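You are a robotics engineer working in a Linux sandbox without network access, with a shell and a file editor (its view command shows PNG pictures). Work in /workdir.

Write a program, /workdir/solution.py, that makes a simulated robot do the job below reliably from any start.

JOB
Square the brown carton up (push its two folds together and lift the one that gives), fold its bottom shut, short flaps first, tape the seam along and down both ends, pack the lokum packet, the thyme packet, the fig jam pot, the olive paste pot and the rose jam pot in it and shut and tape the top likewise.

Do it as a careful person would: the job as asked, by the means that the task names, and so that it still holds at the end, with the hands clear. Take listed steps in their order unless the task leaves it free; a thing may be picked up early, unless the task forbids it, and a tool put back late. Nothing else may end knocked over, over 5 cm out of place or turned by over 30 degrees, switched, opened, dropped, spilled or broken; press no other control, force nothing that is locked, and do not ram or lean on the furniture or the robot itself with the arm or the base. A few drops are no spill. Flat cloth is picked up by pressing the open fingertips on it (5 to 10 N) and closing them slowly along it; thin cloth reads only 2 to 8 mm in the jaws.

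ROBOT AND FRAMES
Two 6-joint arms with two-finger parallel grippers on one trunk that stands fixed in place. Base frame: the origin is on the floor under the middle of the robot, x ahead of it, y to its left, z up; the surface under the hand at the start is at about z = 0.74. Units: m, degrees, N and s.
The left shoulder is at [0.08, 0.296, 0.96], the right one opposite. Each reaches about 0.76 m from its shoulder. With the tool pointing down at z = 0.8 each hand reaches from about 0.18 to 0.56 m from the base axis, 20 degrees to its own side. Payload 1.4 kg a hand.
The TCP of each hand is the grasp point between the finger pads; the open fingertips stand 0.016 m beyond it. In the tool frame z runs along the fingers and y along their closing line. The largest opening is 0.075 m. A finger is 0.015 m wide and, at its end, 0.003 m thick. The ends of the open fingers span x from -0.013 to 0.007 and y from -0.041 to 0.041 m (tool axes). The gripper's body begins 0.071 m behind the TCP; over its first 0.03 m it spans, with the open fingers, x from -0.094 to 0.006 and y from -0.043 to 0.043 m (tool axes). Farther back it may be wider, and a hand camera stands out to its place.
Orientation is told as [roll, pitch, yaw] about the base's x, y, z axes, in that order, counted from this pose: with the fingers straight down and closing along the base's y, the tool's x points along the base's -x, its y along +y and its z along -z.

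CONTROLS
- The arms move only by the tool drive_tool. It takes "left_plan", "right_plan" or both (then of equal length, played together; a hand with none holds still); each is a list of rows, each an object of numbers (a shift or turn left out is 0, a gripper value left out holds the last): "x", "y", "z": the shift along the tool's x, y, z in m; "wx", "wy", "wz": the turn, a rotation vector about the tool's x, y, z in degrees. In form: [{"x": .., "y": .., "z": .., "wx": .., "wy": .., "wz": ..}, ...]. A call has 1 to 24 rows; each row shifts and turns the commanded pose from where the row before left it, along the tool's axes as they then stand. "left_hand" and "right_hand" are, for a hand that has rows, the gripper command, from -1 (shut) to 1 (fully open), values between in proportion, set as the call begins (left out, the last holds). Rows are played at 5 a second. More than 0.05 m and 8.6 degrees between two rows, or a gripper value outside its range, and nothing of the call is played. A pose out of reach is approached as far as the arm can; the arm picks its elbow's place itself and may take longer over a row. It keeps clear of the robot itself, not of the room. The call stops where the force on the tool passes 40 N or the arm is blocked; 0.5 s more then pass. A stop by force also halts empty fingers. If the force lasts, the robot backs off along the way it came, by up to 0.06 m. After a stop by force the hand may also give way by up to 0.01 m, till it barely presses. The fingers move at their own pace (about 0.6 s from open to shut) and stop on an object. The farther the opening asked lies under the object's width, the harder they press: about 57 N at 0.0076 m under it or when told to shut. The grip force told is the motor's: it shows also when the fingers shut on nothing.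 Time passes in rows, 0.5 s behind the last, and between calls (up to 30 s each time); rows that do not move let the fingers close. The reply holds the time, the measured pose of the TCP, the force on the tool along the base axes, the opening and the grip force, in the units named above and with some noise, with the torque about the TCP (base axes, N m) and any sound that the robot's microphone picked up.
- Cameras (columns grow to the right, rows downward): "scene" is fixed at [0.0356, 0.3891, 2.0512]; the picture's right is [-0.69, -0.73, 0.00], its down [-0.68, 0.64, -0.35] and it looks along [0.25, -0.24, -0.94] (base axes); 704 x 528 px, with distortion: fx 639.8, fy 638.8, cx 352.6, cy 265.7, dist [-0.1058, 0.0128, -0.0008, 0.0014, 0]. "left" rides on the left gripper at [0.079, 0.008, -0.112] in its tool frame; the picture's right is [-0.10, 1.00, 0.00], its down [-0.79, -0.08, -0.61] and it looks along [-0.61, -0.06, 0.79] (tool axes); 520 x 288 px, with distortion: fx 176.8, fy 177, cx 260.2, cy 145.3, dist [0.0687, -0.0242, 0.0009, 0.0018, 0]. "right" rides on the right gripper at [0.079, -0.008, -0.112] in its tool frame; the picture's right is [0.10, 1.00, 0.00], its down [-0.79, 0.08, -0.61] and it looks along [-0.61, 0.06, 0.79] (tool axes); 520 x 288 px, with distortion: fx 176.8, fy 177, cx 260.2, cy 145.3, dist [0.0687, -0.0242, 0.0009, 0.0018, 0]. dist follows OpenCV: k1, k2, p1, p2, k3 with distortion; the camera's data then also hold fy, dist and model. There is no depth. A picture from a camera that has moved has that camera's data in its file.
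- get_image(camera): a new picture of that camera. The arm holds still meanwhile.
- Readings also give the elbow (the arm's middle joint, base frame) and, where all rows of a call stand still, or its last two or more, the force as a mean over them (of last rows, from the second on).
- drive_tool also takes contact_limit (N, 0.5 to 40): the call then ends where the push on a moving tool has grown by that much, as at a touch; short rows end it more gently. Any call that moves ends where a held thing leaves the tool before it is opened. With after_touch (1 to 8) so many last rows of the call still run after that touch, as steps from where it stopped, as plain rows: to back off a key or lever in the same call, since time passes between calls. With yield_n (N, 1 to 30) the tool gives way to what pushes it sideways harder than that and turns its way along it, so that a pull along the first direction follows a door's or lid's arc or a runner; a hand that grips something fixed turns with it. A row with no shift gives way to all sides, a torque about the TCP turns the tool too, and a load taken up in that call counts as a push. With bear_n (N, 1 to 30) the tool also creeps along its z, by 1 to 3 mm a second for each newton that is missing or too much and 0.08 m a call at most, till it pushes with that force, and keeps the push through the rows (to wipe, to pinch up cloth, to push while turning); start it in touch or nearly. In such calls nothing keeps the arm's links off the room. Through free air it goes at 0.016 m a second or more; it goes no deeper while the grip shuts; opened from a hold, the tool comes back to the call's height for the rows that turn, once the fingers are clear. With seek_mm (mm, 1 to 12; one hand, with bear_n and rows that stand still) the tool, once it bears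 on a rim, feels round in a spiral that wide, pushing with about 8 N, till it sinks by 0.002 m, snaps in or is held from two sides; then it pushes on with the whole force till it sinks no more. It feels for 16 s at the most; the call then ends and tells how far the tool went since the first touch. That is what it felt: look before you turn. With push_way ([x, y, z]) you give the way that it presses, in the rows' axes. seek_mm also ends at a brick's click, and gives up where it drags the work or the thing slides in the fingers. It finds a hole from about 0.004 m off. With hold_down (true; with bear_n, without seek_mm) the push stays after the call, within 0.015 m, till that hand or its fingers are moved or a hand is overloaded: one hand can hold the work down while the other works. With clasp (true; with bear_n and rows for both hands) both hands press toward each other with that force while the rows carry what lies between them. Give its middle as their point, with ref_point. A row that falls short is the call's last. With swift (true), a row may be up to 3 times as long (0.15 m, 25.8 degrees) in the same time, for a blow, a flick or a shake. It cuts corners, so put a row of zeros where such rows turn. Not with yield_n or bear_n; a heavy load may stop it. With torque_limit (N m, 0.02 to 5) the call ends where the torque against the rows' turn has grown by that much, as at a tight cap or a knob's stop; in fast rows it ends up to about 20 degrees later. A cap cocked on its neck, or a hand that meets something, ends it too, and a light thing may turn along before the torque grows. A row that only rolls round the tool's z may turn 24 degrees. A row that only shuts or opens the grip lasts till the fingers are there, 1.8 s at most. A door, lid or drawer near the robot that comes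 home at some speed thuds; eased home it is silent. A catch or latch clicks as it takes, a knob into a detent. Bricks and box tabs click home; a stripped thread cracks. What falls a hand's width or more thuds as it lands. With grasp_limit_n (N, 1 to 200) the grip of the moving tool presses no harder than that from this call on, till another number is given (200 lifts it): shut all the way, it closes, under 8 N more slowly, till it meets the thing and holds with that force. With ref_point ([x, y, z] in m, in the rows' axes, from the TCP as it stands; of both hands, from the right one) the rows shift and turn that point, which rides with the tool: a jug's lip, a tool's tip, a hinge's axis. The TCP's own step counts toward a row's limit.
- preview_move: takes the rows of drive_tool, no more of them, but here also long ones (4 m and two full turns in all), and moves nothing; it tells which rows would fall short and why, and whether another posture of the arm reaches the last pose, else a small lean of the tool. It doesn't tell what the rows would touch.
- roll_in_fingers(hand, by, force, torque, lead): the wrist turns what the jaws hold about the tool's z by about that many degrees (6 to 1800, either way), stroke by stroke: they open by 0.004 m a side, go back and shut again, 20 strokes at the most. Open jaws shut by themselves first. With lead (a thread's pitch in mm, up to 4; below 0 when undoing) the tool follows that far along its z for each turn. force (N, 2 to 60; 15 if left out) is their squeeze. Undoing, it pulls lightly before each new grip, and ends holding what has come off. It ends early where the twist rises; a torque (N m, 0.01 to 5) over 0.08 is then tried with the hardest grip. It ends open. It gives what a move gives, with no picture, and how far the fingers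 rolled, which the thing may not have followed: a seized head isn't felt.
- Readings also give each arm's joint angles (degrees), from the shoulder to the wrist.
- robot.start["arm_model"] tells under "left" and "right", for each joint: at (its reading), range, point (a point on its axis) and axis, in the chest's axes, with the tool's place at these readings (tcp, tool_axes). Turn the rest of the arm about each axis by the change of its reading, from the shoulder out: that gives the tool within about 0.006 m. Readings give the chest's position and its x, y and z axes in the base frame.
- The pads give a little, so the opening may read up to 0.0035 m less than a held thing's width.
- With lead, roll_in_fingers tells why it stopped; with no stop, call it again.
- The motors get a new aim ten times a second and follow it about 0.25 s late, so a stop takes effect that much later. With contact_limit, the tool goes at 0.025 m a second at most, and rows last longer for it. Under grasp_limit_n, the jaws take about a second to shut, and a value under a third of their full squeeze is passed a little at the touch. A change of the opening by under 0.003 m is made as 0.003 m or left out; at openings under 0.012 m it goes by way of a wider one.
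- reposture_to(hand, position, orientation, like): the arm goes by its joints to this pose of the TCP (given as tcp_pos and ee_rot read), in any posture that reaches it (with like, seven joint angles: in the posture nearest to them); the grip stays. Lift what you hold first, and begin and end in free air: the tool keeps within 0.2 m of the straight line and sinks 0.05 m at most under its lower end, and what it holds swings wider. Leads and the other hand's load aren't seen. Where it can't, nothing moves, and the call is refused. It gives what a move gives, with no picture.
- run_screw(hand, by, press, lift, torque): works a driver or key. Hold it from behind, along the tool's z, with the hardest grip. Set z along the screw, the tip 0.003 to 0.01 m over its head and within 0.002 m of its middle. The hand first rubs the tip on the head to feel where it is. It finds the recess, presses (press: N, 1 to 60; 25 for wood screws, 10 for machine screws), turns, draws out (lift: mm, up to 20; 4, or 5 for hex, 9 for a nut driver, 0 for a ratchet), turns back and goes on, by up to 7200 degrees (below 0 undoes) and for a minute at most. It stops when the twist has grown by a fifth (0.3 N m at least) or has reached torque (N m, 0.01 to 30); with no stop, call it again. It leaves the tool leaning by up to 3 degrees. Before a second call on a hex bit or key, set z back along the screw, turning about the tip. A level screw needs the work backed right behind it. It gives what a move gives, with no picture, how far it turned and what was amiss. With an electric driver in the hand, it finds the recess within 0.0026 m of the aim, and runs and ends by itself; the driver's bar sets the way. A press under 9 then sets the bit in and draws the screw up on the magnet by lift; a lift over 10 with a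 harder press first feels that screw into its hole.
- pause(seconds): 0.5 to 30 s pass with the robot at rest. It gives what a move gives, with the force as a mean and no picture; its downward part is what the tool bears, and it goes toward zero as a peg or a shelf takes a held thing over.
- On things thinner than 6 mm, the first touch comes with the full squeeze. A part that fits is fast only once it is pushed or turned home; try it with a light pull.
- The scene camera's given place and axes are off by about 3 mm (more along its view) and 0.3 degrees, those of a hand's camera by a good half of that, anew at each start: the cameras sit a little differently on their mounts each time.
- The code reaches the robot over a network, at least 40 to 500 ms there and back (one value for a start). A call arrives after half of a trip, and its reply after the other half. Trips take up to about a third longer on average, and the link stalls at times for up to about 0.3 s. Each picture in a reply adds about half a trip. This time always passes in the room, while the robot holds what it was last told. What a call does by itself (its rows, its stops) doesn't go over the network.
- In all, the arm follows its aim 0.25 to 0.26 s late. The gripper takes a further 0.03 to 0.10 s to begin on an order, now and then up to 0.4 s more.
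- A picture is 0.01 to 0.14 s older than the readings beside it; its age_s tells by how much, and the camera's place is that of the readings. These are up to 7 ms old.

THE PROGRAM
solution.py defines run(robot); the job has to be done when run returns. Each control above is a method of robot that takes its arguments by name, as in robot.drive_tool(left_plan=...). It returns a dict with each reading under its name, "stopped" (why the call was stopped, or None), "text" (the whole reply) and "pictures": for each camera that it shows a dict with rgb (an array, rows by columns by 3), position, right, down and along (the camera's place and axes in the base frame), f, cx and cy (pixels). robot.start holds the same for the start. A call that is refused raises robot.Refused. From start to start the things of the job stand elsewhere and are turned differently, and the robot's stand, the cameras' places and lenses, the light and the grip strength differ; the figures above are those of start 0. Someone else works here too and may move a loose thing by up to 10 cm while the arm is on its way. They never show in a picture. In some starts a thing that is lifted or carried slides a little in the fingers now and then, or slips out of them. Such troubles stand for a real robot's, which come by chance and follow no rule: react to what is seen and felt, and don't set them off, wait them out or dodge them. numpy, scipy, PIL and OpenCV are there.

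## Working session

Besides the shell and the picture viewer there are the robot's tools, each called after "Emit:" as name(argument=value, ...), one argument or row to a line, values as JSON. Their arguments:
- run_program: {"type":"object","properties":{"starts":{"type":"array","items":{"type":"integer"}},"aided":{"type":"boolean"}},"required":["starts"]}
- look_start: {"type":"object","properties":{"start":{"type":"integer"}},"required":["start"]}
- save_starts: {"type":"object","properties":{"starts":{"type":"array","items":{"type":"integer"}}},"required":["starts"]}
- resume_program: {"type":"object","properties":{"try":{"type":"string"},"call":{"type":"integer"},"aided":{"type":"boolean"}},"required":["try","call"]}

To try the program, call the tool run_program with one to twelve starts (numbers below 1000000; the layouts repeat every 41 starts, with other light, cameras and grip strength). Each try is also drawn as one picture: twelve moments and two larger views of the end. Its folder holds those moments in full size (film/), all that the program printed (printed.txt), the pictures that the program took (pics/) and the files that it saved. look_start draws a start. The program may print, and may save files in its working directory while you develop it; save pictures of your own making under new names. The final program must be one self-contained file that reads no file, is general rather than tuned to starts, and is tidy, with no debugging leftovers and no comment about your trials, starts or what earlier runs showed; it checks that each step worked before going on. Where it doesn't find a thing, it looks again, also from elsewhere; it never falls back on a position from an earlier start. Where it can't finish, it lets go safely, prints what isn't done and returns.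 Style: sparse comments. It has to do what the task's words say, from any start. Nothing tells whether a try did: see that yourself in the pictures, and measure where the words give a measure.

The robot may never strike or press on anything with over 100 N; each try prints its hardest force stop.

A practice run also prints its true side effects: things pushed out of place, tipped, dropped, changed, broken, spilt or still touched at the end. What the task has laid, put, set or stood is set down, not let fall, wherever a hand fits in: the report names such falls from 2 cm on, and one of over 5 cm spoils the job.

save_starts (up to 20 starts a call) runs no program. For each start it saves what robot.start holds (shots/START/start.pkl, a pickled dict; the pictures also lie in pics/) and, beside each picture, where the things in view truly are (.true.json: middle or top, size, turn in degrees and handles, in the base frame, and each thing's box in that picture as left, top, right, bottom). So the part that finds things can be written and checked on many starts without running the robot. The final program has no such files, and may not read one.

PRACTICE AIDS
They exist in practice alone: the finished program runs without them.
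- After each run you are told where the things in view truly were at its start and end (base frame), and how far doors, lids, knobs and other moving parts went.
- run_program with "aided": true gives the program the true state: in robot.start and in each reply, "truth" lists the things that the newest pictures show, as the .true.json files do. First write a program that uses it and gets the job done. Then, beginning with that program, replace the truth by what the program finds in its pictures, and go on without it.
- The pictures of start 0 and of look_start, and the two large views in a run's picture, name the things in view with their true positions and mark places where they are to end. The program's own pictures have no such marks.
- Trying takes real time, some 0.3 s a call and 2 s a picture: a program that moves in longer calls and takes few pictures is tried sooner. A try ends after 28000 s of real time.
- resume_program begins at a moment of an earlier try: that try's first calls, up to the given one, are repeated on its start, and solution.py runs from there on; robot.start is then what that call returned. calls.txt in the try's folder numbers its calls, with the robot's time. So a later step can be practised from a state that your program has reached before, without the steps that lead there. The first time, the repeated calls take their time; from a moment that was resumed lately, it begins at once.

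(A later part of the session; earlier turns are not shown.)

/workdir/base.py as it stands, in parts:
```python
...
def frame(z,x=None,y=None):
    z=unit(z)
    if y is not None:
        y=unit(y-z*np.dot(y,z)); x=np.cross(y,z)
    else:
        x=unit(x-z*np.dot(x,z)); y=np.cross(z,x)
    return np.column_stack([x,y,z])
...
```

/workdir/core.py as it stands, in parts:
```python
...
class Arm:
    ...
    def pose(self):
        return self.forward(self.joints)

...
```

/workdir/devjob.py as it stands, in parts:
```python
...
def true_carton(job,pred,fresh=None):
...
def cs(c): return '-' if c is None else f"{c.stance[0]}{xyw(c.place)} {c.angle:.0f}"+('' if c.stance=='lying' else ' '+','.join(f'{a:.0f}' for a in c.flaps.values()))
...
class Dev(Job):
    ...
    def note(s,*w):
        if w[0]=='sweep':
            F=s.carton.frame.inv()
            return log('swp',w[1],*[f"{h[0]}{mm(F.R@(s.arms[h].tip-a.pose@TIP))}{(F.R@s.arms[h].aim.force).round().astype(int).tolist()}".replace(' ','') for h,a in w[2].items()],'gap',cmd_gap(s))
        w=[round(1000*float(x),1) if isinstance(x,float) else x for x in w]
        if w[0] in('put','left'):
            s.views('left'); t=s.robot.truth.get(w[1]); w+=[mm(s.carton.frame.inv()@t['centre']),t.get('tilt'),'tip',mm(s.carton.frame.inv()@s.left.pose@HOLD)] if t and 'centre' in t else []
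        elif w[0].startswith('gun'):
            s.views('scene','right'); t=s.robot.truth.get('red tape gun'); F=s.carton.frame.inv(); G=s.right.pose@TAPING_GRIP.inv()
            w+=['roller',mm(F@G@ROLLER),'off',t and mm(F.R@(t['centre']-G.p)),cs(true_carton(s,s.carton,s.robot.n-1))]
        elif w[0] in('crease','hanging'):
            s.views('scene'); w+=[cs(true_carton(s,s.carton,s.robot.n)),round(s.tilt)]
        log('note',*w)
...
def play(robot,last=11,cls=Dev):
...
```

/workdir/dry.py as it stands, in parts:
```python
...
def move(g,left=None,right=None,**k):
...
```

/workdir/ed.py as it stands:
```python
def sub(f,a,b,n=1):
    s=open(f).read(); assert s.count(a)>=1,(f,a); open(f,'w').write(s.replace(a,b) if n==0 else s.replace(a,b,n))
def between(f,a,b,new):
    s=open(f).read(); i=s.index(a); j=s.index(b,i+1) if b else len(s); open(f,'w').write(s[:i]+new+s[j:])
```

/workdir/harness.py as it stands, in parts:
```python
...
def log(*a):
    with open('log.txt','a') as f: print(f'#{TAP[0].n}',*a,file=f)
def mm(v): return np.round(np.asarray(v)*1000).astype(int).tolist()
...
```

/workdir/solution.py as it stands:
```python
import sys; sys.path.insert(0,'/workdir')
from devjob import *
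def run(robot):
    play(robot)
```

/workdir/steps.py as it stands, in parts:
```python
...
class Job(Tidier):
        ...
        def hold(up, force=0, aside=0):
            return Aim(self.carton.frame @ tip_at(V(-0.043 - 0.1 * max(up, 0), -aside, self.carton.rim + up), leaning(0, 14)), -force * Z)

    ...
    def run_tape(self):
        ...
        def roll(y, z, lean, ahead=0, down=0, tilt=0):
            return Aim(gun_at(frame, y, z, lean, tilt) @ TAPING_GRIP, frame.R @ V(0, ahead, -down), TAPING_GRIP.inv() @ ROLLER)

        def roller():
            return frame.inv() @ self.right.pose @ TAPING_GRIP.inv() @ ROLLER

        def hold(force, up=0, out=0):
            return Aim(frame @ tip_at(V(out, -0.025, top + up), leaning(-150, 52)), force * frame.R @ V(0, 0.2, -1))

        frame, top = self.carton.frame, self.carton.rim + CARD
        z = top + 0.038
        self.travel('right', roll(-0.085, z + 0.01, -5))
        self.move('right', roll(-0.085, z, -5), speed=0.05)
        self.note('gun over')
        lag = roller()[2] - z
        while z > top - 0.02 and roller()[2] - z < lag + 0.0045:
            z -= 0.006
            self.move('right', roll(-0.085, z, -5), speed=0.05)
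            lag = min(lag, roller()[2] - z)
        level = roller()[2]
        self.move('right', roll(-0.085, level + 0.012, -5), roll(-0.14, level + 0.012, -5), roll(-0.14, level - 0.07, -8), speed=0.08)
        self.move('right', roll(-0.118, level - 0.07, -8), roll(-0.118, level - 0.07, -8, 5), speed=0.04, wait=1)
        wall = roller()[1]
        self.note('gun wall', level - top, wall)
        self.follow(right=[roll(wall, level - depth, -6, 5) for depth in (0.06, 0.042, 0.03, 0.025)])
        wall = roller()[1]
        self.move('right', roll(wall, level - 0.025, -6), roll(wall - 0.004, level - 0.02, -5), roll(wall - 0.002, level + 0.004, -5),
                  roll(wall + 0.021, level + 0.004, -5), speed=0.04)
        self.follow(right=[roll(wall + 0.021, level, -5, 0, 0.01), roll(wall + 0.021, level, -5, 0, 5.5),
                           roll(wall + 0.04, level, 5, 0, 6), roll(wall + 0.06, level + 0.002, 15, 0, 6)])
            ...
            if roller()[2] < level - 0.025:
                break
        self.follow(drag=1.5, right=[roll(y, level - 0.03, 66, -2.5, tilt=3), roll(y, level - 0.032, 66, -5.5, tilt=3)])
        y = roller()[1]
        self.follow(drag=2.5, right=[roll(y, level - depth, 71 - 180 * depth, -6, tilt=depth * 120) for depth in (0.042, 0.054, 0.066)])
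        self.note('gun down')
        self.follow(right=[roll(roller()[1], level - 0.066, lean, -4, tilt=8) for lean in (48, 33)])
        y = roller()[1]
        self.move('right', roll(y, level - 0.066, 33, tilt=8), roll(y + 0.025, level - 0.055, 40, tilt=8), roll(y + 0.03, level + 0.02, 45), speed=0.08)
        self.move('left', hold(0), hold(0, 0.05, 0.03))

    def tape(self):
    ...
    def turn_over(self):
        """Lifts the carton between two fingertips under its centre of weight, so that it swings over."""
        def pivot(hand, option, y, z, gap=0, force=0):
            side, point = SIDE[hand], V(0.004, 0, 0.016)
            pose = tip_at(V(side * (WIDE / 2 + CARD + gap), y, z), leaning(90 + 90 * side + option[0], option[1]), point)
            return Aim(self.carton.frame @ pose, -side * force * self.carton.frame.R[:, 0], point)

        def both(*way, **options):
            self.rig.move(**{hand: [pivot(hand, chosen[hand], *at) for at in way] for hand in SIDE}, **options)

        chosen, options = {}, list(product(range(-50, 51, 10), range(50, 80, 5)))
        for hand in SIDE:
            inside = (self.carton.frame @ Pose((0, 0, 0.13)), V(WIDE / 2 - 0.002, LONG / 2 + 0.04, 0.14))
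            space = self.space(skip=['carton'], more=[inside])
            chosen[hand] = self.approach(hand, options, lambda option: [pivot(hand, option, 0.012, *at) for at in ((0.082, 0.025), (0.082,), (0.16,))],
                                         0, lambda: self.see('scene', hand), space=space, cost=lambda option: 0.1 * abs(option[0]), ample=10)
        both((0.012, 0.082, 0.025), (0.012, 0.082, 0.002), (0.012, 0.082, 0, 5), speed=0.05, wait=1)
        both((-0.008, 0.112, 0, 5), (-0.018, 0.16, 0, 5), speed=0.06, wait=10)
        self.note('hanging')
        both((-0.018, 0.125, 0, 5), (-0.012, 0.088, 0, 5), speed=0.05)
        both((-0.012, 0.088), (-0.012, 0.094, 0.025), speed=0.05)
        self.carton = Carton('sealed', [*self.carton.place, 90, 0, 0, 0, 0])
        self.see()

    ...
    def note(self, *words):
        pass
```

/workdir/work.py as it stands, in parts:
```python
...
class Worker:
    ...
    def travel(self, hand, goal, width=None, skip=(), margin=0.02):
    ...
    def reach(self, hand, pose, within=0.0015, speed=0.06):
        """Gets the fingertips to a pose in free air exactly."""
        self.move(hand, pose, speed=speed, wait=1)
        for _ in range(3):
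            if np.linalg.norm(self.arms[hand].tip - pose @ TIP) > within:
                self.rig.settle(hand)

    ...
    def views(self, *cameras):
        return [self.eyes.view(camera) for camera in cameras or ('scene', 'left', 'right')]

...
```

```bash
cd /workdir; cat dry.py lg.sh pn.py; nproc; free -g; W=170 ./lg.sh 063 "== 4" | tail -70
```

```text
import sys,os; sys.path.insert(0,'/workdir'); sys.path.insert(0,'/workdir/t')
from devjob import *
import dev, lay
WIDTH=dict(bend_back_flap=.0025,stand_up=.0025,take_flap=.0025,slide_tray=.002,slide_gun=.022,take_gun=.022,pack_good=.044)
class Fake:
    class Refused(Exception): pass
    def __init__(s,st=34):
        s.start=dev.load(st); s.t=0; s.job=None; s.seen=set()
        s.cmd={h:Pose(s.start[h+'_tcp_pos'],Rotation.from_euler('xyz',s.start[h+'_ee_rot'],degrees=True).as_matrix()@DOWN) for h in SIDE}; s.w={h:.075 for h in SIDE}
    def rep(s):
        r={'stopped':None,'text':'','pictures':{},'time':s.t}
        for h in SIDE:
            q,m=solve(h,s.cmd[h]); a=s.job.arms[h]
            r[h+'_tcp_pos']=s.cmd[h].p; r[h+'_ee_rot']=Rotation.from_matrix(s.cmd[h].R@DOWN).as_euler('xyz',degrees=True)
            r[h+'_joint angles']=list(np.insert(q,2,0)); r[h+'_gripper_width']=s.w[h]; r[h+'_ft_force']=[0,0,0]
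        return r
    def say(s,kind,*a):
        key=(kind,who())
        if key not in s.seen: s.seen.add(key); print('  ',kind,who(),*a)
    def drive_tool(s,**a):
        for h in SIDE:
            for r in a.get(h+'_plan',[]): s.cmd[h]=s.cmd[h]@Pose([r.get(k,0) for k in 'xyz'],turn([r.get('w'+k,0) for k in 'xyz']))
            if h+'_hand' in a:
                s.w[h]=(a[h+'_hand']+1)*.0375
                if s.w[h]==0 and 'grasp_limit_n' in a: s.w[h]=next((WIDTH[k] for k in who().split('/')[::-1] if k in WIDTH),0)
        s.t+=.7+.2*len(a.get('left_plan') or a.get('right_plan'))
        return s.rep()
    def reposture_to(s,**a): return s.rep()
    def pause(s,seconds): s.t+=seconds; return s.rep()
_move=Rig.move
def move(g,left=None,right=None,**k):
    f=g.robot.r; job=f.job
    ways={h:(w if isinstance(w,list) else [w]) for h,w in (('left',left),('right',right)) if w is not None}
    for i in range(len(next(iter(ways.values())))):
        P={h:pose_of(ways[h][i]) if h in ways else g.arms[h].aim.pose for h in SIDE}; B={h:job.balls(h,P[h],k.get('grip',{}).get(h)) for h in SIDE}
        d=Space([(Pose((9,9,9)),V(0,0,0))],B['left']).clearance(B['right']).min()
        if d<.008: f.say('ARMS',mm(d))
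        for h in ways:
            r=g.arms[h].room(P[h])
            if r<4: f.say('TIGHT'+h[0],round(r),g.arms[h].solve(P[h]).round())
            d=Space(TRUNK+job.things['leaflet']).clearance(B[h]).min()
            if d<.008: f.say('ROOM'+h[0],mm(d))
    out=_move(g,left,right,**k)
    for h in ways:
        a=g.arms[h]; a.q=a.wanted.copy(); a.lag*=0
    return out
def setup(i):
    f=Fake(i); job=begin(f,Dry); f.job=job; l=lay.L[i]; F,goods=lay.layout(i); c=dev.truth(i).get('brown carton')
    job.front=job_front=float(np.clip(l['table'][0],.15,.32)) if l['table'][0]<.4 else l['leaflet'][0]-.42
    lf=l['leaflet'] if l['leaflet'][1]<0 else V(.68,-.17,0); gun=l['gun'] if l['gun'][1]<0 and abs(wrap(l['gun'][2]))<40 else V(job.front+.27,lf[1]-.35,10); gun[2]=wrap(gun[2])
    flat=V(*(V(*c['centre'])+rz(c['yaw'])@V(.07,0,0))[:2],wrap(c['yaw']+90)) if c else V(job.front+.2,lf[1]-.03,-100)
    job.things={'table':[TOP],'leaflet':leaflet_boxes(lf)}; job.rear=lf[0]+(lf[1]+.08)*np.tan(np.radians(lf[2]))
    job.carton=flat_carton(flat); job.places={'tape gun':gun,'tray':place_of(F),**{k:place_of(p) for k,p in goods.items()}}; job.homes={k:v.copy() for k,v in job.places.items()}
    job.ground=np.float32((GRID[...,0]>job.front)&(GRID[...,1]<max(lf[1]+.61,.3))&(GRID[...,1]>lf[1]-.62))*2-1
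    job.plan_spots(); return job
if __name__=='__main__':
    Rig.move=move; os.makedirs('/tmp/dry',exist_ok=True); os.chdir('/tmp/dry'); open('log.txt','w')
    for i in sys.argv[2:]:
        job=setup(int(i)); print('layout',i,'front',mm(job.front),'rear',mm(job.rear))
        for h in SIDE: job.park(h)
        for k in [int(c,16) for c in sys.argv[1]]:
            t=time.time(); before=job.places['tray']
            try: getattr(job,STEPS[k])()
            except Trouble as e: print('  TROUBLE',STEPS[k],e,[f.name for f in traceback.extract_tb(e.__traceback__)][1:]); break
            if k==1 and before is not job.places['tray']: print('   tray',xyw(before),xyw(job.places['tray']))
            if time.time()-t>12: print('   slow',STEPS[k],round(time.time()-t))
        print('   time',round(job.robot.t))
#!/bin/bash
# lg.sh run [from-pattern]: compact log
for d in runs/$1*; do echo "--- $d"; sed -n "/${2:-== 0}/,\$p" $d/log.txt | grep -v -e '^    ' -e Traceback -e '^$' -e ' roll ' -e ' swp ' -e 'heard: rip$' -e 'heard: rip,' | awk '{k=$2 $3 $4 $5; if(k!=p||/BAD/)print; p=k}' | sed 's/err \[/[/; s/  */ /g; s/ File "\/workdir\// /; s/", line / /' | cut -c1-${W:-130}; done
# pn.py run cols width n1 n2:crop ... : pictures by CALL number
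import sys,glob,os,pickle,cv2,numpy as np
sys.path.insert(0,'/workdir'); import harness
from dev import save,sheet
d=sorted(glob.glob(f'/workdir/runs/{sys.argv[1]}*'))[-1]; S=pickle.load(open(d+'/shots.pkl','rb')); F=sorted(glob.glob(d+'/pics/*.png'),key=lambda f:int(os.path.basename(f).split('_')[0]))[-len(S):]
ims=[]
for a in sys.argv[4:]:
    n,_,c=a.partition(':')
    if n[0]=='f': f=sorted(glob.glob(f'{d}/film/{n[1:]}*.png'))[0]; cam='scene'
    else: k=min(range(len(S)),key=lambda k:abs(S[k]['n']-int(n))); f=F[k]; cam=S[k]['camera']; n=str(S[k]['n'])+cam[0]
    im=cv2.imread(f)[...,::-1]
    if cam!='scene': im=im[::-1,::-1]
    if c=='c': c='330,130,570,330' if cam=='scene' else '100,60,420,288'
    if c: x0,y0,x1,y1=map(int,c.split(',')); im=im[y0:y1,x0:x1]
    k=float(sys.argv[3])/im.shape[1]; im=cv2.resize(np.ascontiguousarray(im),None,fx=k,fy=k,interpolation=cv2.INTER_CUBIC if k>1 else cv2.INTER_AREA)
    im=(255*(im/255.)**.75).astype(np.uint8); cv2.putText(im,n,(4,14),0,.5,(0,255,255),1); ims.append(im)
save('/workdir/v/a.png',sheet(ims,int(sys.argv[2])))
2
               total        used        free      shared  buff/cache   available
Mem:               3           0           3           0           0           3
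Swap:              0           0           0
--- runs/063_start34
#271 == 4 t=437 cpu=6 real=165
#274 loc tape (514 -446 7.0) err (-6 9 0.8) 
#290 loc tape (517 -459 47.0) err (-9 6 0.6) 
#306 see hold_flaps o(429 -80 55.0) 87 48,98,53,97 [-6, 3] [ 0. -1.] 
#309 see hold_flaps o(430 -79 54.9) 87 90,95,90,91 [-5, 1] [-0. -1.] 
#314 note gun over roller [1, -83, 212] off [-1, 1, 1] o(430 -79 54.9) 87 90,94,90,90
#321 TXT heard: snap
#324 note gun wall 6.4 -115.4 roller [1, -115, 110] off [-2, 1, 2] o(430 -79 54.9) 87 90,93,90,90
#335 note gun top roller [-3, -52, 183] off [-1, 1, 0] o(430 -79 54.9) 87 90,93,90,90
#345 note gun end roller [3, 80, 182] off [-2, 0, -3] o(430 -79 54.8) 87 90,93,90,90
#356 note gun down roller [0, 111, 115] off [-3, 3, -1] o(431 -79 55.3) 87 90,92,90,90
#358 TXT heard: snap
#359 TXT right hand out of reach, approached as far as the arm can: row 2 (row 2: the arm would meet the other arm; short by 0.021 m and 4.0 degrees)
#373 see tape o(443 -89 56.6) 87 90,92,90,90 [-10, 5] [-0. -5.] 
#373 == 5 t=574 cpu=10 real=413
#377 see turn_over o(444 -89 56.6) 87 90,92,90,90 [-4, 2] [-0. -1.] BAD o(440 -87 56.4) 86 80,91,90,86 
#384 note hanging o(445 -87 56.3) 87 90,92,90,90 0
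#389 see turn_over o(444 -89 56.4) 87 90,92,90,90 [-2, 2] [ 0. -1.] BAD s(442 -87 56.7) 86 -1,-1,-1,-2 
#389 == 6 t=599 cpu=11 real=447
#394 see take_flap o(444 -89 56.4) 87 90,92,90,90 [-5, 1] [-0. -0.] 
 harness.py 61, in guarded
 devjob.py 94, in go
 steps.py 472, in pack
 steps.py 171, in shift
 steps.py 145, in take_flap
core.Trouble: the front flap is not to be taken
```

```bash
cd /workdir; cat > t/e1.py <<'EOF'
import sys; sys.path.insert(0,'/workdir')
from ed import *
between('steps.py',"        z = top + 0.038\n","        self.move('right', roll(-0.118, level - 0.07, -8), roll(-0.118","""        level = top + 0.007
        self.travel('right', roll(-0.14, level + 0.02, -5))
        self.move('right', roll(-0.14, level + 0.02, -5), roll(-0.14, level - 0.07, -8), speed=0.08)
""")
sub('steps.py',"""        self.move('right', roll(y, level - 0.066, 33, tilt=8), roll(y + 0.025, level - 0.055, 40, tilt=8), roll(y + 0.03, level + 0.02, 45), speed=0.08)
        self.move('left', hold(0), hold(0, 0.05, 0.03))
""","""        self.move('right', roll(y, level - 0.066, 33, tilt=8), roll(y + 0.01, level - 0.064, 33, tilt=8), speed=0.05)
        self.move('left', hold(0), hold(0, 0.025, 0.015), hold(0, 0.04, 0.06), hold(0, 0.07, 0.1))
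        self.move('right', roll(y + 0.025, level - 0.055, 40, tilt=8), roll(y + 0.03, level + 0.02, 45), speed=0.08)
""")
sub('steps.py',"""cost=lambda option: 0.1 * abs(option[0]), ample=10)
        both((0.012, 0.082, 0.025), (0.012, 0.082, 0.002), (0.012, 0.082, 0, 5), speed=0.05, wait=1)
""","""cost=lambda option: 0.05 * abs(option[0]), ample=18)
        for hand in SIDE:
            self.reach(hand, pivot(hand, chosen[hand], 0.012, 0.082, 0.012).pose)
        both((0.012, 0.082, 0.002), (0.012, 0.082, 0, 5), speed=0.04, wait=1)
        self.note('clasp', chosen)
""")
EOF
cat ed.py; python t/e1.py; sed -n '/def run_tape/,/wall = roller/p' steps.py; sed -n '/def swing_over/,/^    def /p;/^def swing_over/,/^def /p' job.py | head -40
```

```text
def sub(f,a,b,n=1):
    s=open(f).read(); assert s.count(a)>=1,(f,a); open(f,'w').write(s.replace(a,b) if n==0 else s.replace(a,b,n))
def between(f,a,b,new):
    s=open(f).read(); i=s.index(a); j=s.index(b,i+1) if b else len(s); open(f,'w').write(s[:i]+new+s[j:])
    def run_tape(self):
        """Up the far wall, along the seam and down the near wall, where the blade cuts."""
        def roll(y, z, lean, ahead=0, down=0, tilt=0):
            return Aim(gun_at(frame, y, z, lean, tilt) @ TAPING_GRIP, frame.R @ V(0, ahead, -down), TAPING_GRIP.inv() @ ROLLER)

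        def roller():
            return frame.inv() @ self.right.pose @ TAPING_GRIP.inv() @ ROLLER

        def hold(force, up=0, out=0):
            return Aim(frame @ tip_at(V(out, -0.025, top + up), leaning(-150, 52)), force * frame.R @ V(0, 0.2, -1))

        frame, top = self.carton.frame, self.carton.rim + CARD
        level = top + 0.007
        self.travel('right', roll(-0.14, level + 0.02, -5))
        self.move('right', roll(-0.14, level + 0.02, -5), roll(-0.14, level - 0.07, -8), speed=0.08)
        self.move('right', roll(-0.118, level - 0.07, -8), roll(-0.118, level - 0.07, -8, 5), speed=0.04, wait=1)
        wall = roller()[1]
def swing_over(g,W,force=5,a=.012,low=.082,half=.0735):
def swing_over(g,W,force=5,a=.012,low=.082,half=.0735):
    """W: frame on the table, x from the right hand to the left."""
    """W: frame on the table, x from the right hand to the left."""
    at=V(.004,0,.016)
    at=V(.004,0,.016)
    def pivot(h,plan,y,z,out=0,f=0):
    def pivot(h,plan,y,z,out=0,f=0):
        s=SIDE[h]; return Aim(W@tip_at(V(s*(half+out),y,z),leaning(90+90*s+plan[0],plan[1]),at),-s*f*W.R[:,0],at)
    sp=Space(TRUNK+[TOP]+FIXED34); HB=hand_balls(0)
    def score(h,plan):
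        m=99
        for z,out in ((low,.02),(low,0),(.155,0)):
            P=pivot(h,plan,0,z,out).pose; b=arm_balls(h,solve(h,P)[0],HB)
            plane=((W.inv()@b[:,:3])[:,0]*SIDE[h]-half-b[:,3])[[2,3,4,5]+list(range(8,20))].min()
            m=min(m,g.arms[h].room(P),1000*sp.clearance(b).min()-5,1000*plane)
        return m
    plans={h:max(((az,l) for az in range(-40,41,10) for l in range(45,80,5)),key=lambda p:score(h,p)) for h in SIDE}
    print(plans,[score(h,plans[h]) for h in SIDE])
    two=lambda *way:{h:[pivot(h,plans[h],*p) for p in way] for h in SIDE}
    for h in SIDE: g.jaws(h,0); travel(g,h,pivot(h,plans[h],a,low,.02),gun=False)
    g.move(**two((a,low,.002),(a,low,0,force)),speed=.04,wait=1); show(g); state(g,'t0')
    g.move(**two((a-.02,low+.03,0,force)),speed=.06); state(g,'t1')
    g.move(**two((a-.03,.16,0,force)),speed=.06); show(g); state(g,'t2'); state(g,'t3'); g.robot.pause(seconds=2); state(g,'t4')
    g.move(**two((a-.03,.125,0,force),(-a,.176-low-.006,0,force)),speed=.05); show(g); state(g,'t5')
    g.move(**two((-a,.176-low-.006,0,0),(-a,.176-low,.02)),speed=.05)
    return state(g,'t6')
RIM=.1035
def splay(g,W,to=-70):
```

Emit:
resume_program(
  try="063_start34",
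  call=271,
  aided=true,
)

```text
start 34: the program crashed; ended at 437 s after 0 calls; force stops 0; side effects: none; picture: runs/064_start34/film.png
truly, at the start (base frame, m): brown carton middle [0.444, -0.048, 0.742], turned -100.0 degrees; lokum packet middle [0.545, 0.395, 0.759], turned -77.0 degrees; brown carton inside top [0.4, -0.04, 0.813], turned -100.0 degrees; thyme packet middle [0.571, 0.278, 0.761], turned -77.0 degrees; fig jam pot middle [0.614, 0.441, 0.765], turned -77.0 degrees; olive paste pot middle [0.632, 0.363, 0.765], turned -77.0 degrees; rose jam pot middle [0.649, 0.285, 0.765], turned -77.0 degrees; brown carton left bottom flap middle [0.368, -0.004, 0.748], turned to 0.0 degrees (shut 90.0, open 0.0); brown carton front bottom flap middle [0.359, -0.033, 0.742], turned to 0.0 degrees (shut 90.0, open 0.0); brown carton back bottom flap middle [0.334, -0.171, 0.751], turned to 0.0 degrees (shut 90.0, open 0.0); brown carton left wall middle [0.449, -0.019, 0.748], turned to 2.0 degrees (shut 90.0, open 0.0); brown carton back wall middle [0.419, -0.186, 0.751], turned to 178.0 degrees (shut 90.0, open 0.0); brown carton left top flap middle [0.53, -0.033, 0.748], turned to 0.0 degrees (shut 90.0, open 0.0); brown carton front top flap middle [0.529, -0.063, 0.742], turned to 0.0 degrees (shut 90.0, open 0.0); brown carton back top flap middle [0.504, -0.201, 0.751], turned to 0.0 degrees (shut 90.0, open 0.0)
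truly, at the end (base frame, m): brown carton middle [0.385, -0.137, 0.861], turned -35.0 degrees; lokum packet middle [0.545, 0.395, 0.759], turned -77.0 degrees; brown carton inside top [0.427, -0.078, 0.906], turned -35.0 degrees; thyme packet middle [0.571, 0.278, 0.761], turned -77.0 degrees; fig jam pot middle [0.614, 0.441, 0.765], turned -77.0 degrees; olive paste pot middle [0.632, 0.363, 0.765], turned -77.0 degrees; rose jam pot middle [0.649, 0.285, 0.765], turned -77.0 degrees; brown carton back bottom flap middle [0.457, -0.046, 0.933], turned to 53.3 degrees (shut 90.0, open 0.0); brown carton front bottom flap middle [0.401, -0.115, 0.936], turned to 48.5 degrees (shut 90.0, open 0.0); brown carton left bottom flap middle [0.374, -0.043, 0.904], turned to 96.6 degrees (shut 90.0, open 0.0); brown carton back wall middle [0.473, -0.023, 0.861], turned to 92.8 degrees (shut 90.0, open 0.0); brown carton right bottom flap middle [0.485, -0.117, 0.903], turned to 97.7 degrees (shut 90.0, open 0.0); brown carton left wall middle [0.346, -0.021, 0.861], turned to 87.2 degrees (shut 90.0, open 0.0); brown carton right wall middle [0.513, -0.138, 0.861], turned to 87.2 degrees (shut 90.0, open 0.0); brown carton back top flap middle [0.473, -0.024, 0.775], turned to 1.7 degrees (shut 90.0, open 0.0); brown carton front top flap middle [0.386, -0.136, 0.775], turned to 2.0 degrees (shut 90.0, open 0.0)
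truly, parts that move: brown carton left bottom flap turns from 90 (shut) to 0 (open) degrees: 0 at the start, 0 to 100.4 on the way, 96.6 at the end; brown carton front bottom flap turns from 90 (shut) to 0 (open) degrees: 0 at the start, -3 to 84.4 on the way, 48.5 at the end; brown carton back bottom flap turns from 90 (shut) to 0 (open) degrees: 0 at the start, -2.3 to 90.6 on the way, 53.3 at the end; brown carton left wall turns from 90 (shut) to 0 (open) degrees: 2 at the start, 2 to 87.6 on the way, 87.2 at the end; brown carton back wall turns from 90 (shut) to 0 (open) degrees: 178 at the start, 92.4 to 178 on the way, 92.8 at the end; brown carton left top flap turns from 90 (shut) to 0 (open) degrees: 0 at the start, 0 to 0 on the way, 0 at the end; brown carton front top flap turns from 90 (shut) to 0 (open) degrees: 0 at the start, -0.5 to 5.3 on the way, 2 at the end; brown carton back top flap turns from 90 (shut) to 0 (open) degrees: 0 at the start, -0.1 to 10.2 on the way, 1.7 at the end
Traceback (most recent call last):
  File "solution.py", line 4, in run
    play(robot)
    ~~~~^^^^^^^
  File "/workdir/devjob.py", line 89, in play
    f=min(sorted(glob.glob('/workdir/runs/0[5-9]*/state_[0-9]*.pkl')+glob.glob('/workdir/runs/[1-9]*/state_[0-9]*.pkl'))[::-1][:150],key=gap); assert gap(f)<.3,(f,gap(f))
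                                                                                                                                                      ^^^^^^^^^
AssertionError: ('/workdir/runs/063_start34/state_4.pkl', np.float64(0.30000000000001137))
```

```bash
cd /workdir; sed -i 's/assert gap(f)<.3/assert gap(f)<1.5/' devjob.py
```

```text
(no output)
```

Emit:
resume_program(
  try="063_start34",
  call=271,
  aided=true,
)

```text
start 34: the program ran to its end; ended at 645 s after 146 calls; force stops 0; side effects: none; picture: runs/065_start34/film.png
truly, at the start (base frame, m): brown carton middle [0.444, -0.048, 0.742], turned -100.0 degrees; lokum packet middle [0.545, 0.395, 0.759], turned -77.0 degrees; brown carton inside top [0.4, -0.04, 0.813], turned -100.0 degrees; thyme packet middle [0.571, 0.278, 0.761], turned -77.0 degrees; fig jam pot middle [0.614, 0.441, 0.765], turned -77.0 degrees; olive paste pot middle [0.632, 0.363, 0.765], turned -77.0 degrees; rose jam pot middle [0.649, 0.285, 0.765], turned -77.0 degrees; brown carton left bottom flap middle [0.368, -0.004, 0.748], turned to 0.0 degrees (shut 90.0, open 0.0); brown carton front bottom flap middle [0.359, -0.033, 0.742], turned to 0.0 degrees (shut 90.0, open 0.0); brown carton back bottom flap middle [0.334, -0.171, 0.751], turned to 0.0 degrees (shut 90.0, open 0.0); brown carton left wall middle [0.449, -0.019, 0.748], turned to 2.0 degrees (shut 90.0, open 0.0); brown carton back wall middle [0.419, -0.186, 0.751], turned to 178.0 degrees (shut 90.0, open 0.0); brown carton left top flap middle [0.53, -0.033, 0.748], turned to 0.0 degrees (shut 90.0, open 0.0); brown carton front top flap middle [0.529, -0.063, 0.742], turned to 0.0 degrees (shut 90.0, open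 0.0); brown carton back top flap middle [0.504, -0.201, 0.751], turned to 0.0 degrees (shut 90.0, open 0.0)
truly, at the end (base frame, m): brown carton middle [0.406, -0.147, 0.861], turned -33.0 degrees; lokum packet middle [0.545, 0.395, 0.759], turned -77.0 degrees; brown carton inside top [0.444, -0.086, 0.906], turned -33.0 degrees; thyme packet middle [0.571, 0.278, 0.761], turned -77.0 degrees; fig jam pot middle [0.614, 0.441, 0.765], turned -77.0 degrees; olive paste pot middle [0.632, 0.363, 0.765], turned -77.0 degrees; rose jam pot middle [0.649, 0.285, 0.765], turned -77.0 degrees; brown carton front bottom flap middle [0.425, -0.117, 0.912], turned to 90.3 degrees (shut 90.0, open 0.0); brown carton left bottom flap middle [0.391, -0.054, 0.908], turned to 90.0 degrees (shut 90.0, open 0.0); brown carton right bottom flap middle [0.504, -0.123, 0.908], turned to 90.0 degrees (shut 90.0, open 0.0); brown carton back bottom flap middle [0.469, -0.06, 0.912], turned to 90.3 degrees (shut 90.0, open 0.0); brown carton left wall middle [0.361, -0.033, 0.861], turned to 87.2 degrees (shut 90.0, open 0.0); brown carton right wall middle [0.533, -0.143, 0.861], turned to 87.2 degrees (shut 90.0, open 0.0); brown carton back wall middle [0.489, -0.029, 0.861], turned to 92.8 degrees (shut 90.0, open 0.0); brown carton front top flap middle [0.405, -0.147, 0.775], turned to -0.4 degrees (shut 90.0, open 0.0); brown carton left top flap middle [0.361, -0.033, 0.779], turned to 0.0 degrees (shut 90.0, open 0.0)
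truly, parts that move: brown carton left bottom flap turns from 90 (shut) to 0 (open) degrees: 0 at the start, 0 to 96.6 on the way, 90 at the end; brown carton front bottom flap turns from 90 (shut) to 0 (open) degrees: 0 at the start, 0 to 90.3 on the way, 90.3 at the end; brown carton back bottom flap turns from 90 (shut) to 0 (open) degrees: 0 at the start, 0 to 90.4 on the way, 90.3 at the end; brown carton left wall turns from 90 (shut) to 0 (open) degrees: 2 at the start, 2 to 87.2 on the way, 87.2 at the end; brown carton back wall turns from 90 (shut) to 0 (open) degrees: 178 at the start, 92.8 to 178 on the way, 92.8 at the end; brown carton left top flap turns from 90 (shut) to 0 (open) degrees: 0 at the start, 0 to 0 on the way, 0 at the end; brown carton front top flap turns from 90 (shut) to 0 (open) degrees: 0 at the start, -0.4 to 2 on the way, -0.4 at the end; brown carton back top flap turns from 90 (shut) to 0 (open) degrees: 0 at the start, 0 to 1.7 on the way, 0.2 at the end
EXC Trouble('the front flap is not to be taken')
```

```bash
cd /workdir; W=170 ./lg.sh 065 "#" | tail -70
```

```text
--- runs/065_start34
#274 loc tape (514 -446 7.0) err (-5 10 1.0) 
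#291 loc tape (519 -462 47.0) err (-8 6 0.0) 
#308 see hold_flaps o(429 -80 55.0) 87 48,98,53,97 [-7, 4] [ 0. -1.] 
#311 see hold_flaps o(430 -79 55.0) 87 90,95,90,90 [-4, 1] [-0. -1.] 
#316 note gun wall 7.0 -114.6 roller [2, -115, 113] off [-3, 0, 2] o(430 -79 55.1) 87 90,94,90,90
#327 note gun top roller [-4, -53, 183] off [-2, 0, 0] o(430 -79 55.1) 87 90,93,90,90
#337 note gun end roller [4, 81, 183] off [-2, 1, -3] o(429 -80 54.8) 87 90,93,90,90
#349 note gun down roller [0, 112, 117] off [-2, 3, -2] o(429 -80 55.1) 87 90,92,90,90
#351 TXT heard: snap
#352 TXT right hand out of reach, approached as far as the arm can: row 3 (row 3: the arm would meet the other arm; short by 0.016 m and 3.0 degrees)
#367 see tape o(437 -86 56.6) 87 90,92,90,90 [-4, 2] [-0. -1.] 
#367 == 5 t=573 cpu=7 real=244
#371 see turn_over o(437 -86 56.4) 87 90,92,90,90 [-4, 2] [-0. -1.] BAD o(433 -84 56.2) 86 80,90,92,82 
#381 note clasp {'left': (20, 70), 'right': (0, 60)}
#383 note hanging o(438 -84 57.0) 87 90,92,90,90 0
#388 see turn_over o(447 -88 57.4) 87 90,90,90,90 [-7, 7] [0. 3.] BAD s(440 -82 57.9) 90 -2,-4,-0,1 
#388 == 6 t=603 cpu=8 real=286
#394 see take_flap o(447 -88 57.4) 87 90,90,90,90 [-5, 1] [-0. 0.] 
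 harness.py 61, in guarded
 devjob.py 94, in go
 steps.py 468, in pack
 steps.py 171, in shift
 steps.py 145, in take_flap
core.Trouble: the front flap is not to be taken
```

```bash
cd /workdir; grep -n -E '^#3[4-9]' runs/065_start34/log.txt | cut -c1-200 | tail -32; sed -n '376,388p' runs/065_start34/calls.txt | cut -c1-260; python pn.py 065 3 480 381:c 383:c 386:c 387 388 370:c
```

```text
33:#340 roll [102, 183] [2, 111, 173] [-14, 0] [ 1.5 -4.8] 0
34:#341 roll [110, 183] [-3, 116, 155] [-17, 0] [ 1.5 -4.8] 0
35:#342 roll [123, 159] [2, 122, 143] [-16, 9] [ 1.2 -2.2] 0
36:#343   TXT heard: rip
37:#343 roll [118, 153] [-2, 113, 153] [-16, 9] [-2.5 -1.5] 1
38:#344 roll [118, 151] [0, 112, 154] [-16, 7] [-5.5 -0.6] 0
39:#345   TXT heard: rip
40:#345 roll [112, 141] [2, 112, 138] [-16, 9] [-6.  -2.5] 1
41:#346 roll [112, 129] [1, 112, 128] [-16, 10] [-6.  -2.5] 0
42:#347 roll [112, 117] [0, 112, 117] [-16, 9] [-6.  -2.5] 0
43:#349 note gun down roller [0, 112, 117] off [-2, 3, -2] o(429 -80 55.1) 87 90,92,90,90
44:#350 roll [112, 117] [3, 111, 123] [-15, 6] [-4.  0.] 0
45:#351   TXT heard: snap
46:#351 roll [112, 117] [5, 116, 127] [-13, 0] [-4.  0.] 0
47:#352   TXT right hand out of reach, approached as far as the arm can: row 3 (row 3: the arm would meet the other arm; short by 0.016 m and 3.0 degrees)
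48:#367 see tape o(437 -86 56.6) 87 90,92,90,90 err [-4, 2] [-0. -1.]  
49:#367 == 5 t=573 cpu=7 real=244
50:#371 see turn_over o(437 -86 56.4) 87 90,92,90,90 err [-4, 2] [-0. -1.] BAD o(433 -84 56.2) 86 80,90,92,82 
51:#375 see turn_over o(437 -86 56.4) 87 90,92,90,90 err [-4, 2] [-0.  0.]  
52:#381 note clasp {'left': (20, 70), 'right': (0, 60)}
53:#383 note hanging o(438 -84 57.0) 87 90,92,90,90 0
54:#388 see turn_over o(447 -88 57.4) 87 90,90,90,90 err [-7, 7] [0. 3.] BAD s(440 -82 57.9) 90 -2,-4,-0,1 
55:#388 == 6 t=603 cpu=8 real=286
56:#394 see take_flap o(447 -88 57.4) 87 90,90,90,90 err [-5, 1] [-0.  0.]  
376 589.3 s drive_tool
377 590.3 s drive_tool
378 591.3 s drive_tool
379 592.5 s drive_tool
380 593.4 s drive_tool
381 595.0 s drive_tool
382 599.4 s drive_tool
383 599.5 s get_image
384 601.7 s drive_tool
385 603.3 s drive_tool
386 603.4 s get_image
387 603.5 s get_image
388 603.7 s get_image
```

View /workdir/v/a.png

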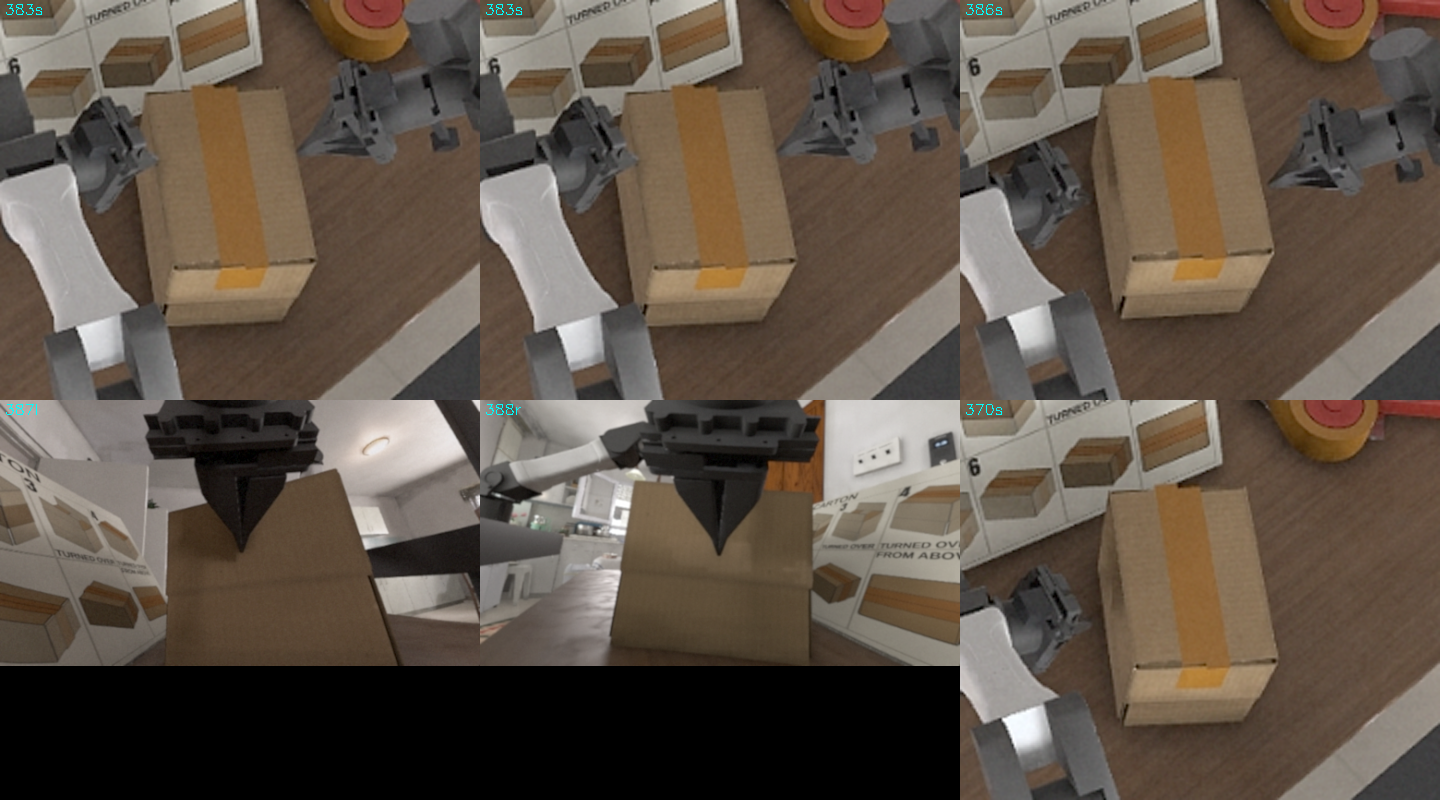

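```bash
cd /workdir; cat > t/e1.py <<'EOF'
import sys; sys.path.insert(0,'/workdir')
from ed import *
sub('steps.py',"""            self.rig.move(**{hand: [pivot(hand, chosen[hand], *at) for at in way] for hand in SIDE}, **options)
""","""            self.rig.move(**{hand: [pivot(hand, chosen[hand], *at) for at in way] for hand in SIDE}, **options)
            self.note('tips', way[-1])
""")
sub('steps.py',"""        both((0.012, 0.082, 0.002), (0.012, 0.082, 0, 5), speed=0.04, wait=1)
        self.note('clasp', chosen)
        both((-0.008, 0.112, 0, 5), (-0.018, 0.16, 0, 5), speed=0.06, wait=10)
""","""        both((0.012, 0.082, 0.002), speed=0.04, wait=1)
        both((0.012, 0.082, 0, 5), speed=0.04, wait=1)
        self.note('clasp', chosen)
        both((0.005, 0.092, 0, 5), speed=0.06)
        both((-0.002, 0.102, 0, 5), speed=0.06)
        both((-0.008, 0.112, 0, 5), speed=0.06)
        both((-0.018, 0.16, 0, 5), speed=0.06, wait=10)
""")
sub('devjob.py',"""        w=[round(1000*float(x),1)""","""        if w[0]=='tips':
            F=s.carton.frame.inv(); s.views('scene'); c=true_carton(s,s.carton,s.robot.n)
            return log('tips',w[1],*[f"{h[0]}{mm(F@a.pose@a.aim.at)}{(F.R@a.felt).round(1).tolist()}".replace(' ','') for h,a in s.arms.items()],cs(c)[:18],round(s.tilt),mm(s.lift-TABLE))
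        w=[round(1000*float(x),1)""")
sub('solution.py',"play(robot)","play(robot,6)")
EOF
python t/e1.py; cat solution.py
```

```text
import sys; sys.path.insert(0,'/workdir')
from devjob import *
def run(robot):
    play(robot,6)
```

Emit:
resume_program(
  try="065_start34",
  call=96,
  aided=true,
)

```text
start 34: the program crashed; ended at 168 s after 0 calls; force stops 0; side effects: w carton left bottom is still touched; picture: runs/066_start34/film.png
truly, at the start (base frame, m): brown carton middle [0.444, -0.048, 0.742], turned -100.0 degrees; lokum packet middle [0.545, 0.395, 0.759], turned -77.0 degrees; brown carton inside top [0.4, -0.04, 0.813], turned -100.0 degrees; thyme packet middle [0.571, 0.278, 0.761], turned -77.0 degrees; fig jam pot middle [0.614, 0.441, 0.765], turned -77.0 degrees; olive paste pot middle [0.632, 0.363, 0.765], turned -77.0 degrees; rose jam pot middle [0.649, 0.285, 0.765], turned -77.0 degrees; brown carton left bottom flap middle [0.368, -0.004, 0.748], turned to 0.0 degrees (shut 90.0, open 0.0); brown carton front bottom flap middle [0.359, -0.033, 0.742], turned to 0.0 degrees (shut 90.0, open 0.0); brown carton back bottom flap middle [0.334, -0.171, 0.751], turned to 0.0 degrees (shut 90.0, open 0.0); brown carton left wall middle [0.449, -0.019, 0.748], turned to 2.0 degrees (shut 90.0, open 0.0); brown carton back wall middle [0.419, -0.186, 0.751], turned to 178.0 degrees (shut 90.0, open 0.0); brown carton left top flap middle [0.53, -0.033, 0.748], turned to 0.0 degrees (shut 90.0, open 0.0); brown carton front top flap middle [0.529, -0.063, 0.742], turned to 0.0 degrees (shut 90.0, open 0.0); brown carton back top flap middle [0.504, -0.201, 0.751], turned to 0.0 degrees (shut 90.0, open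 0.0)
truly, at the end (base frame, m): brown carton middle [0.451, -0.026, 0.742], turned -93.0 degrees; lokum packet middle [0.545, 0.395, 0.759], turned -77.0 degrees; brown carton inside top [0.407, -0.024, 0.813], turned -93.0 degrees; thyme packet middle [0.571, 0.278, 0.761], turned -77.0 degrees; fig jam pot middle [0.614, 0.441, 0.765], turned -77.0 degrees; olive paste pot middle [0.632, 0.363, 0.765], turned -77.0 degrees; rose jam pot middle [0.649, 0.285, 0.765], turned -77.0 degrees; brown carton front bottom flap middle [0.365, -0.022, 0.742], turned to 0.0 degrees (shut 90.0, open 0.0); brown carton left bottom flap middle [0.37, 0.008, 0.748], turned to 0.1 degrees (shut 90.0, open 0.0); brown carton right bottom flap middle [0.361, -0.192, 0.744], turned to -0.0 degrees (shut 90.0, open 0.0); brown carton left wall middle [0.453, 0.005, 0.748], turned to 2.0 degrees (shut 90.0, open 0.0); brown carton back bottom flap middle [0.359, -0.161, 0.751], turned to 0.0 degrees (shut 90.0, open 0.0); brown carton right wall middle [0.444, -0.196, 0.744], turned to 2.0 degrees (shut 90.0, open 0.0); brown carton back wall middle [0.445, -0.165, 0.751], turned to 178.0 degrees (shut 90.0, open 0.0); brown carton left top flap middle [0.535, 0.001, 0.748], turned to 0.0 degrees (shut 90.0, open 0.0); brown carton front top flap middle [0.538, -0.029, 0.742], turned to 0.0 degrees (shut 90.0, open 0.0)
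truly, parts that move: brown carton left bottom flap turns from 90 (shut) to 0 (open) degrees: 0 at the start, 0 to 0.1 on the way, 0.1 at the end; brown carton front bottom flap turns from 90 (shut) to 0 (open) degrees: 0 at the start, 0 to 0 on the way, 0 at the end; brown carton back bottom flap turns from 90 (shut) to 0 (open) degrees: 0 at the start, 0 to 0 on the way, 0 at the end; brown carton left wall turns from 90 (shut) to 0 (open) degrees: 2 at the start, 2 to 2 on the way, 2 at the end; brown carton back wall turns from 90 (shut) to 0 (open) degrees: 178 at the start, 178 to 178 on the way, 178 at the end; brown carton left top flap turns from 90 (shut) to 0 (open) degrees: 0 at the start, 0 to 0 on the way, 0 at the end; brown carton front top flap turns from 90 (shut) to 0 (open) degrees: 0 at the start, 0 to 0 on the way, 0 at the end; brown carton back top flap turns from 90 (shut) to 0 (open) degrees: 0 at the start, 0 to 0 on the way, 0 at the end
Traceback (most recent call last):
  File "solution.py", line 4, in run
    play(robot,6)
    ~~~~^^^^^^^^^
  File "/workdir/devjob.py", line 92, in play
    f=min(sorted(glob.glob('/workdir/runs/0[5-9]*/state_[0-9]*.pkl')+glob.glob('/workdir/runs/[1-9]*/state_[0-9]*.pkl'))[::-1][:150],key=gap); assert gap(f)<1.5,(f,gap(f))
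                                                                                                                                                      ^^^^^^^^^^
AssertionError: ('/workdir/runs/059_start13/state_1.pkl', np.float64(49.9))
```

Emit:
resume_program(
  try="065_start34",
  call=367,
  aided=true,
)

```text
start 34: the program ran to its end; ended at 611 s after 34 calls; force stops 0; side effects: none; picture: runs/067_start34/film.png
truly, at the start (base frame, m): brown carton middle [0.444, -0.048, 0.742], turned -100.0 degrees; lokum packet middle [0.545, 0.395, 0.759], turned -77.0 degrees; brown carton inside top [0.4, -0.04, 0.813], turned -100.0 degrees; thyme packet middle [0.571, 0.278, 0.761], turned -77.0 degrees; fig jam pot middle [0.614, 0.441, 0.765], turned -77.0 degrees; olive paste pot middle [0.632, 0.363, 0.765], turned -77.0 degrees; rose jam pot middle [0.649, 0.285, 0.765], turned -77.0 degrees; brown carton left bottom flap middle [0.368, -0.004, 0.748], turned to 0.0 degrees (shut 90.0, open 0.0); brown carton front bottom flap middle [0.359, -0.033, 0.742], turned to 0.0 degrees (shut 90.0, open 0.0); brown carton back bottom flap middle [0.334, -0.171, 0.751], turned to 0.0 degrees (shut 90.0, open 0.0); brown carton left wall middle [0.449, -0.019, 0.748], turned to 2.0 degrees (shut 90.0, open 0.0); brown carton back wall middle [0.419, -0.186, 0.751], turned to 178.0 degrees (shut 90.0, open 0.0); brown carton left top flap middle [0.53, -0.033, 0.748], turned to 0.0 degrees (shut 90.0, open 0.0); brown carton front top flap middle [0.529, -0.063, 0.742], turned to 0.0 degrees (shut 90.0, open 0.0); brown carton back top flap middle [0.504, -0.201, 0.751], turned to 0.0 degrees (shut 90.0, open 0.0)
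truly, at the end (base frame, m): brown carton middle [0.397, -0.144, 0.861], turned -32.0 degrees; lokum packet middle [0.545, 0.395, 0.759], turned -77.0 degrees; brown carton inside top [0.435, -0.083, 0.906], turned -32.0 degrees; thyme packet middle [0.571, 0.278, 0.761], turned -77.0 degrees; fig jam pot middle [0.614, 0.441, 0.765], turned -77.0 degrees; olive paste pot middle [0.632, 0.363, 0.765], turned -77.0 degrees; rose jam pot middle [0.649, 0.285, 0.765], turned -77.0 degrees; brown carton back wall middle [0.479, -0.026, 0.861], turned to 92.8 degrees (shut 90.0, open 0.0); brown carton back top flap middle [0.478, -0.026, 0.775], turned to 1.0 degrees (shut 90.0, open 0.0); brown carton front top flap middle [0.397, -0.143, 0.775], turned to 1.0 degrees (shut 90.0, open 0.0); brown carton back bottom flap middle [0.46, -0.056, 0.912], turned to 90.3 degrees (shut 90.0, open 0.0); brown carton front bottom flap middle [0.416, -0.114, 0.912], turned to 90.3 degrees (shut 90.0, open 0.0); brown carton right bottom flap middle [0.495, -0.119, 0.907], turned to 91.4 degrees (shut 90.0, open 0.0); brown carton right wall middle [0.524, -0.139, 0.861], turned to 87.2 degrees (shut 90.0, open 0.0); brown carton left bottom flap middle [0.381, -0.051, 0.908], turned to 90.0 degrees (shut 90.0, open 0.0); brown carton left wall middle [0.352, -0.031, 0.861], turned to 87.2 degrees (shut 90.0, open 0.0)
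truly, parts that move: brown carton left bottom flap turns from 90 (shut) to 0 (open) degrees: 0 at the start, 0 to 96.6 on the way, 90 at the end; brown carton front bottom flap turns from 90 (shut) to 0 (open) degrees: 0 at the start, 0 to 90.3 on the way, 90.3 at the end; brown carton back bottom flap turns from 90 (shut) to 0 (open) degrees: 0 at the start, 0 to 90.4 on the way, 90.3 at the end; brown carton left wall turns from 90 (shut) to 0 (open) degrees: 2 at the start, 2 to 87.2 on the way, 87.2 at the end; brown carton back wall turns from 90 (shut) to 0 (open) degrees: 178 at the start, 92.8 to 178 on the way, 92.8 at the end; brown carton left top flap turns from 90 (shut) to 0 (open) degrees: 0 at the start, 0 to 0 on the way, 0 at the end; brown carton front top flap turns from 90 (shut) to 0 (open) degrees: 0 at the start, 0 to 2 on the way, 1 at the end; brown carton back top flap turns from 90 (shut) to 0 (open) degrees: 0 at the start, 0 to 1.7 on the way, 1 at the end
```

```bash
cd /workdir; cut -c1-200 runs/067*/log.txt | tail -20
```

```text
#371 see turn_over o(437 -86 56.4) 87 90,92,90,90 err [-4, 2] [-0. -1.] BAD o(433 -83 56.4) 86 80,90,93,83 
#375 see turn_over o(437 -86 56.4) 87 90,92,90,90 err [-3, 2] [0. 1.]  
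#383 tips (0.012, 0.082, 0.002) l[76,10,87][4.9,-5.8,-2.4] r[-73,11,87][-3.9,0.9,1.4] o(437 -85 56.5) 87 0 121
#385 tips (0.012, 0.082, 0, 5) l[77,11,80][6.6,-4.0,-3.4] r[-76,11,79][-9.1,1.2,0.5] o(437 -85 56.6) 87 0 121
#385 note clasp {'left': (20, 70), 'right': (0, 60)}
#387 tips (0.005, 0.092, 0, 5) l[77,4,93][2.4,6.7,0.5] r[-74,3,90][-4.9,1.9,-3.3] o(438 -84 56.7) 87 0 121
#389 tips (-0.002, 0.102, 0, 5) l[78,-4,108][6.5,2.3,0.9] r[-73,-4,101][-4.3,1.2,-4.3] o(438 -83 57.2) 87 0 121
#391 tips (-0.008, 0.112, 0, 5) l[78,-9,116][2.4,6.9,0.8] r[-73,-11,112][-5.0,4.3,-2.2] o(438 -83 57.6) 87 0 121
#393 tips (-0.018, 0.16, 0, 5) l[78,-17,158][5.6,1.1,-3.2] r[-73,-21,160][-4.2,0.4,-3.7] o(438 -84 58.0) 87 0 121
#394 note hanging o(438 -84 58.0) 87 90,92,90,90 0
#396 tips (-0.012, 0.088, 0, 5) l[77,-14,94][6.1,-0.0,1.9] r[-75,-15,87][-5.8,0.5,3.9] o(438 -85 57.9) 87 0 121
#398 tips (-0.012, 0.094, 0.025) l[100,-13,98][-7.8,9.6,1.1] r[-98,-14,94][2.0,-2.1,-2.6] o(438 -85 57.9) 87 0 121
#401 see turn_over o(438 -85 57.9) 87 90,91,90,90 err [-2, 2] [-0. -0.] BAD s(435 -83 57.7) 87 -0,-1,-1,-2 
#401 == 6 t=610 cpu=4 real=274
```

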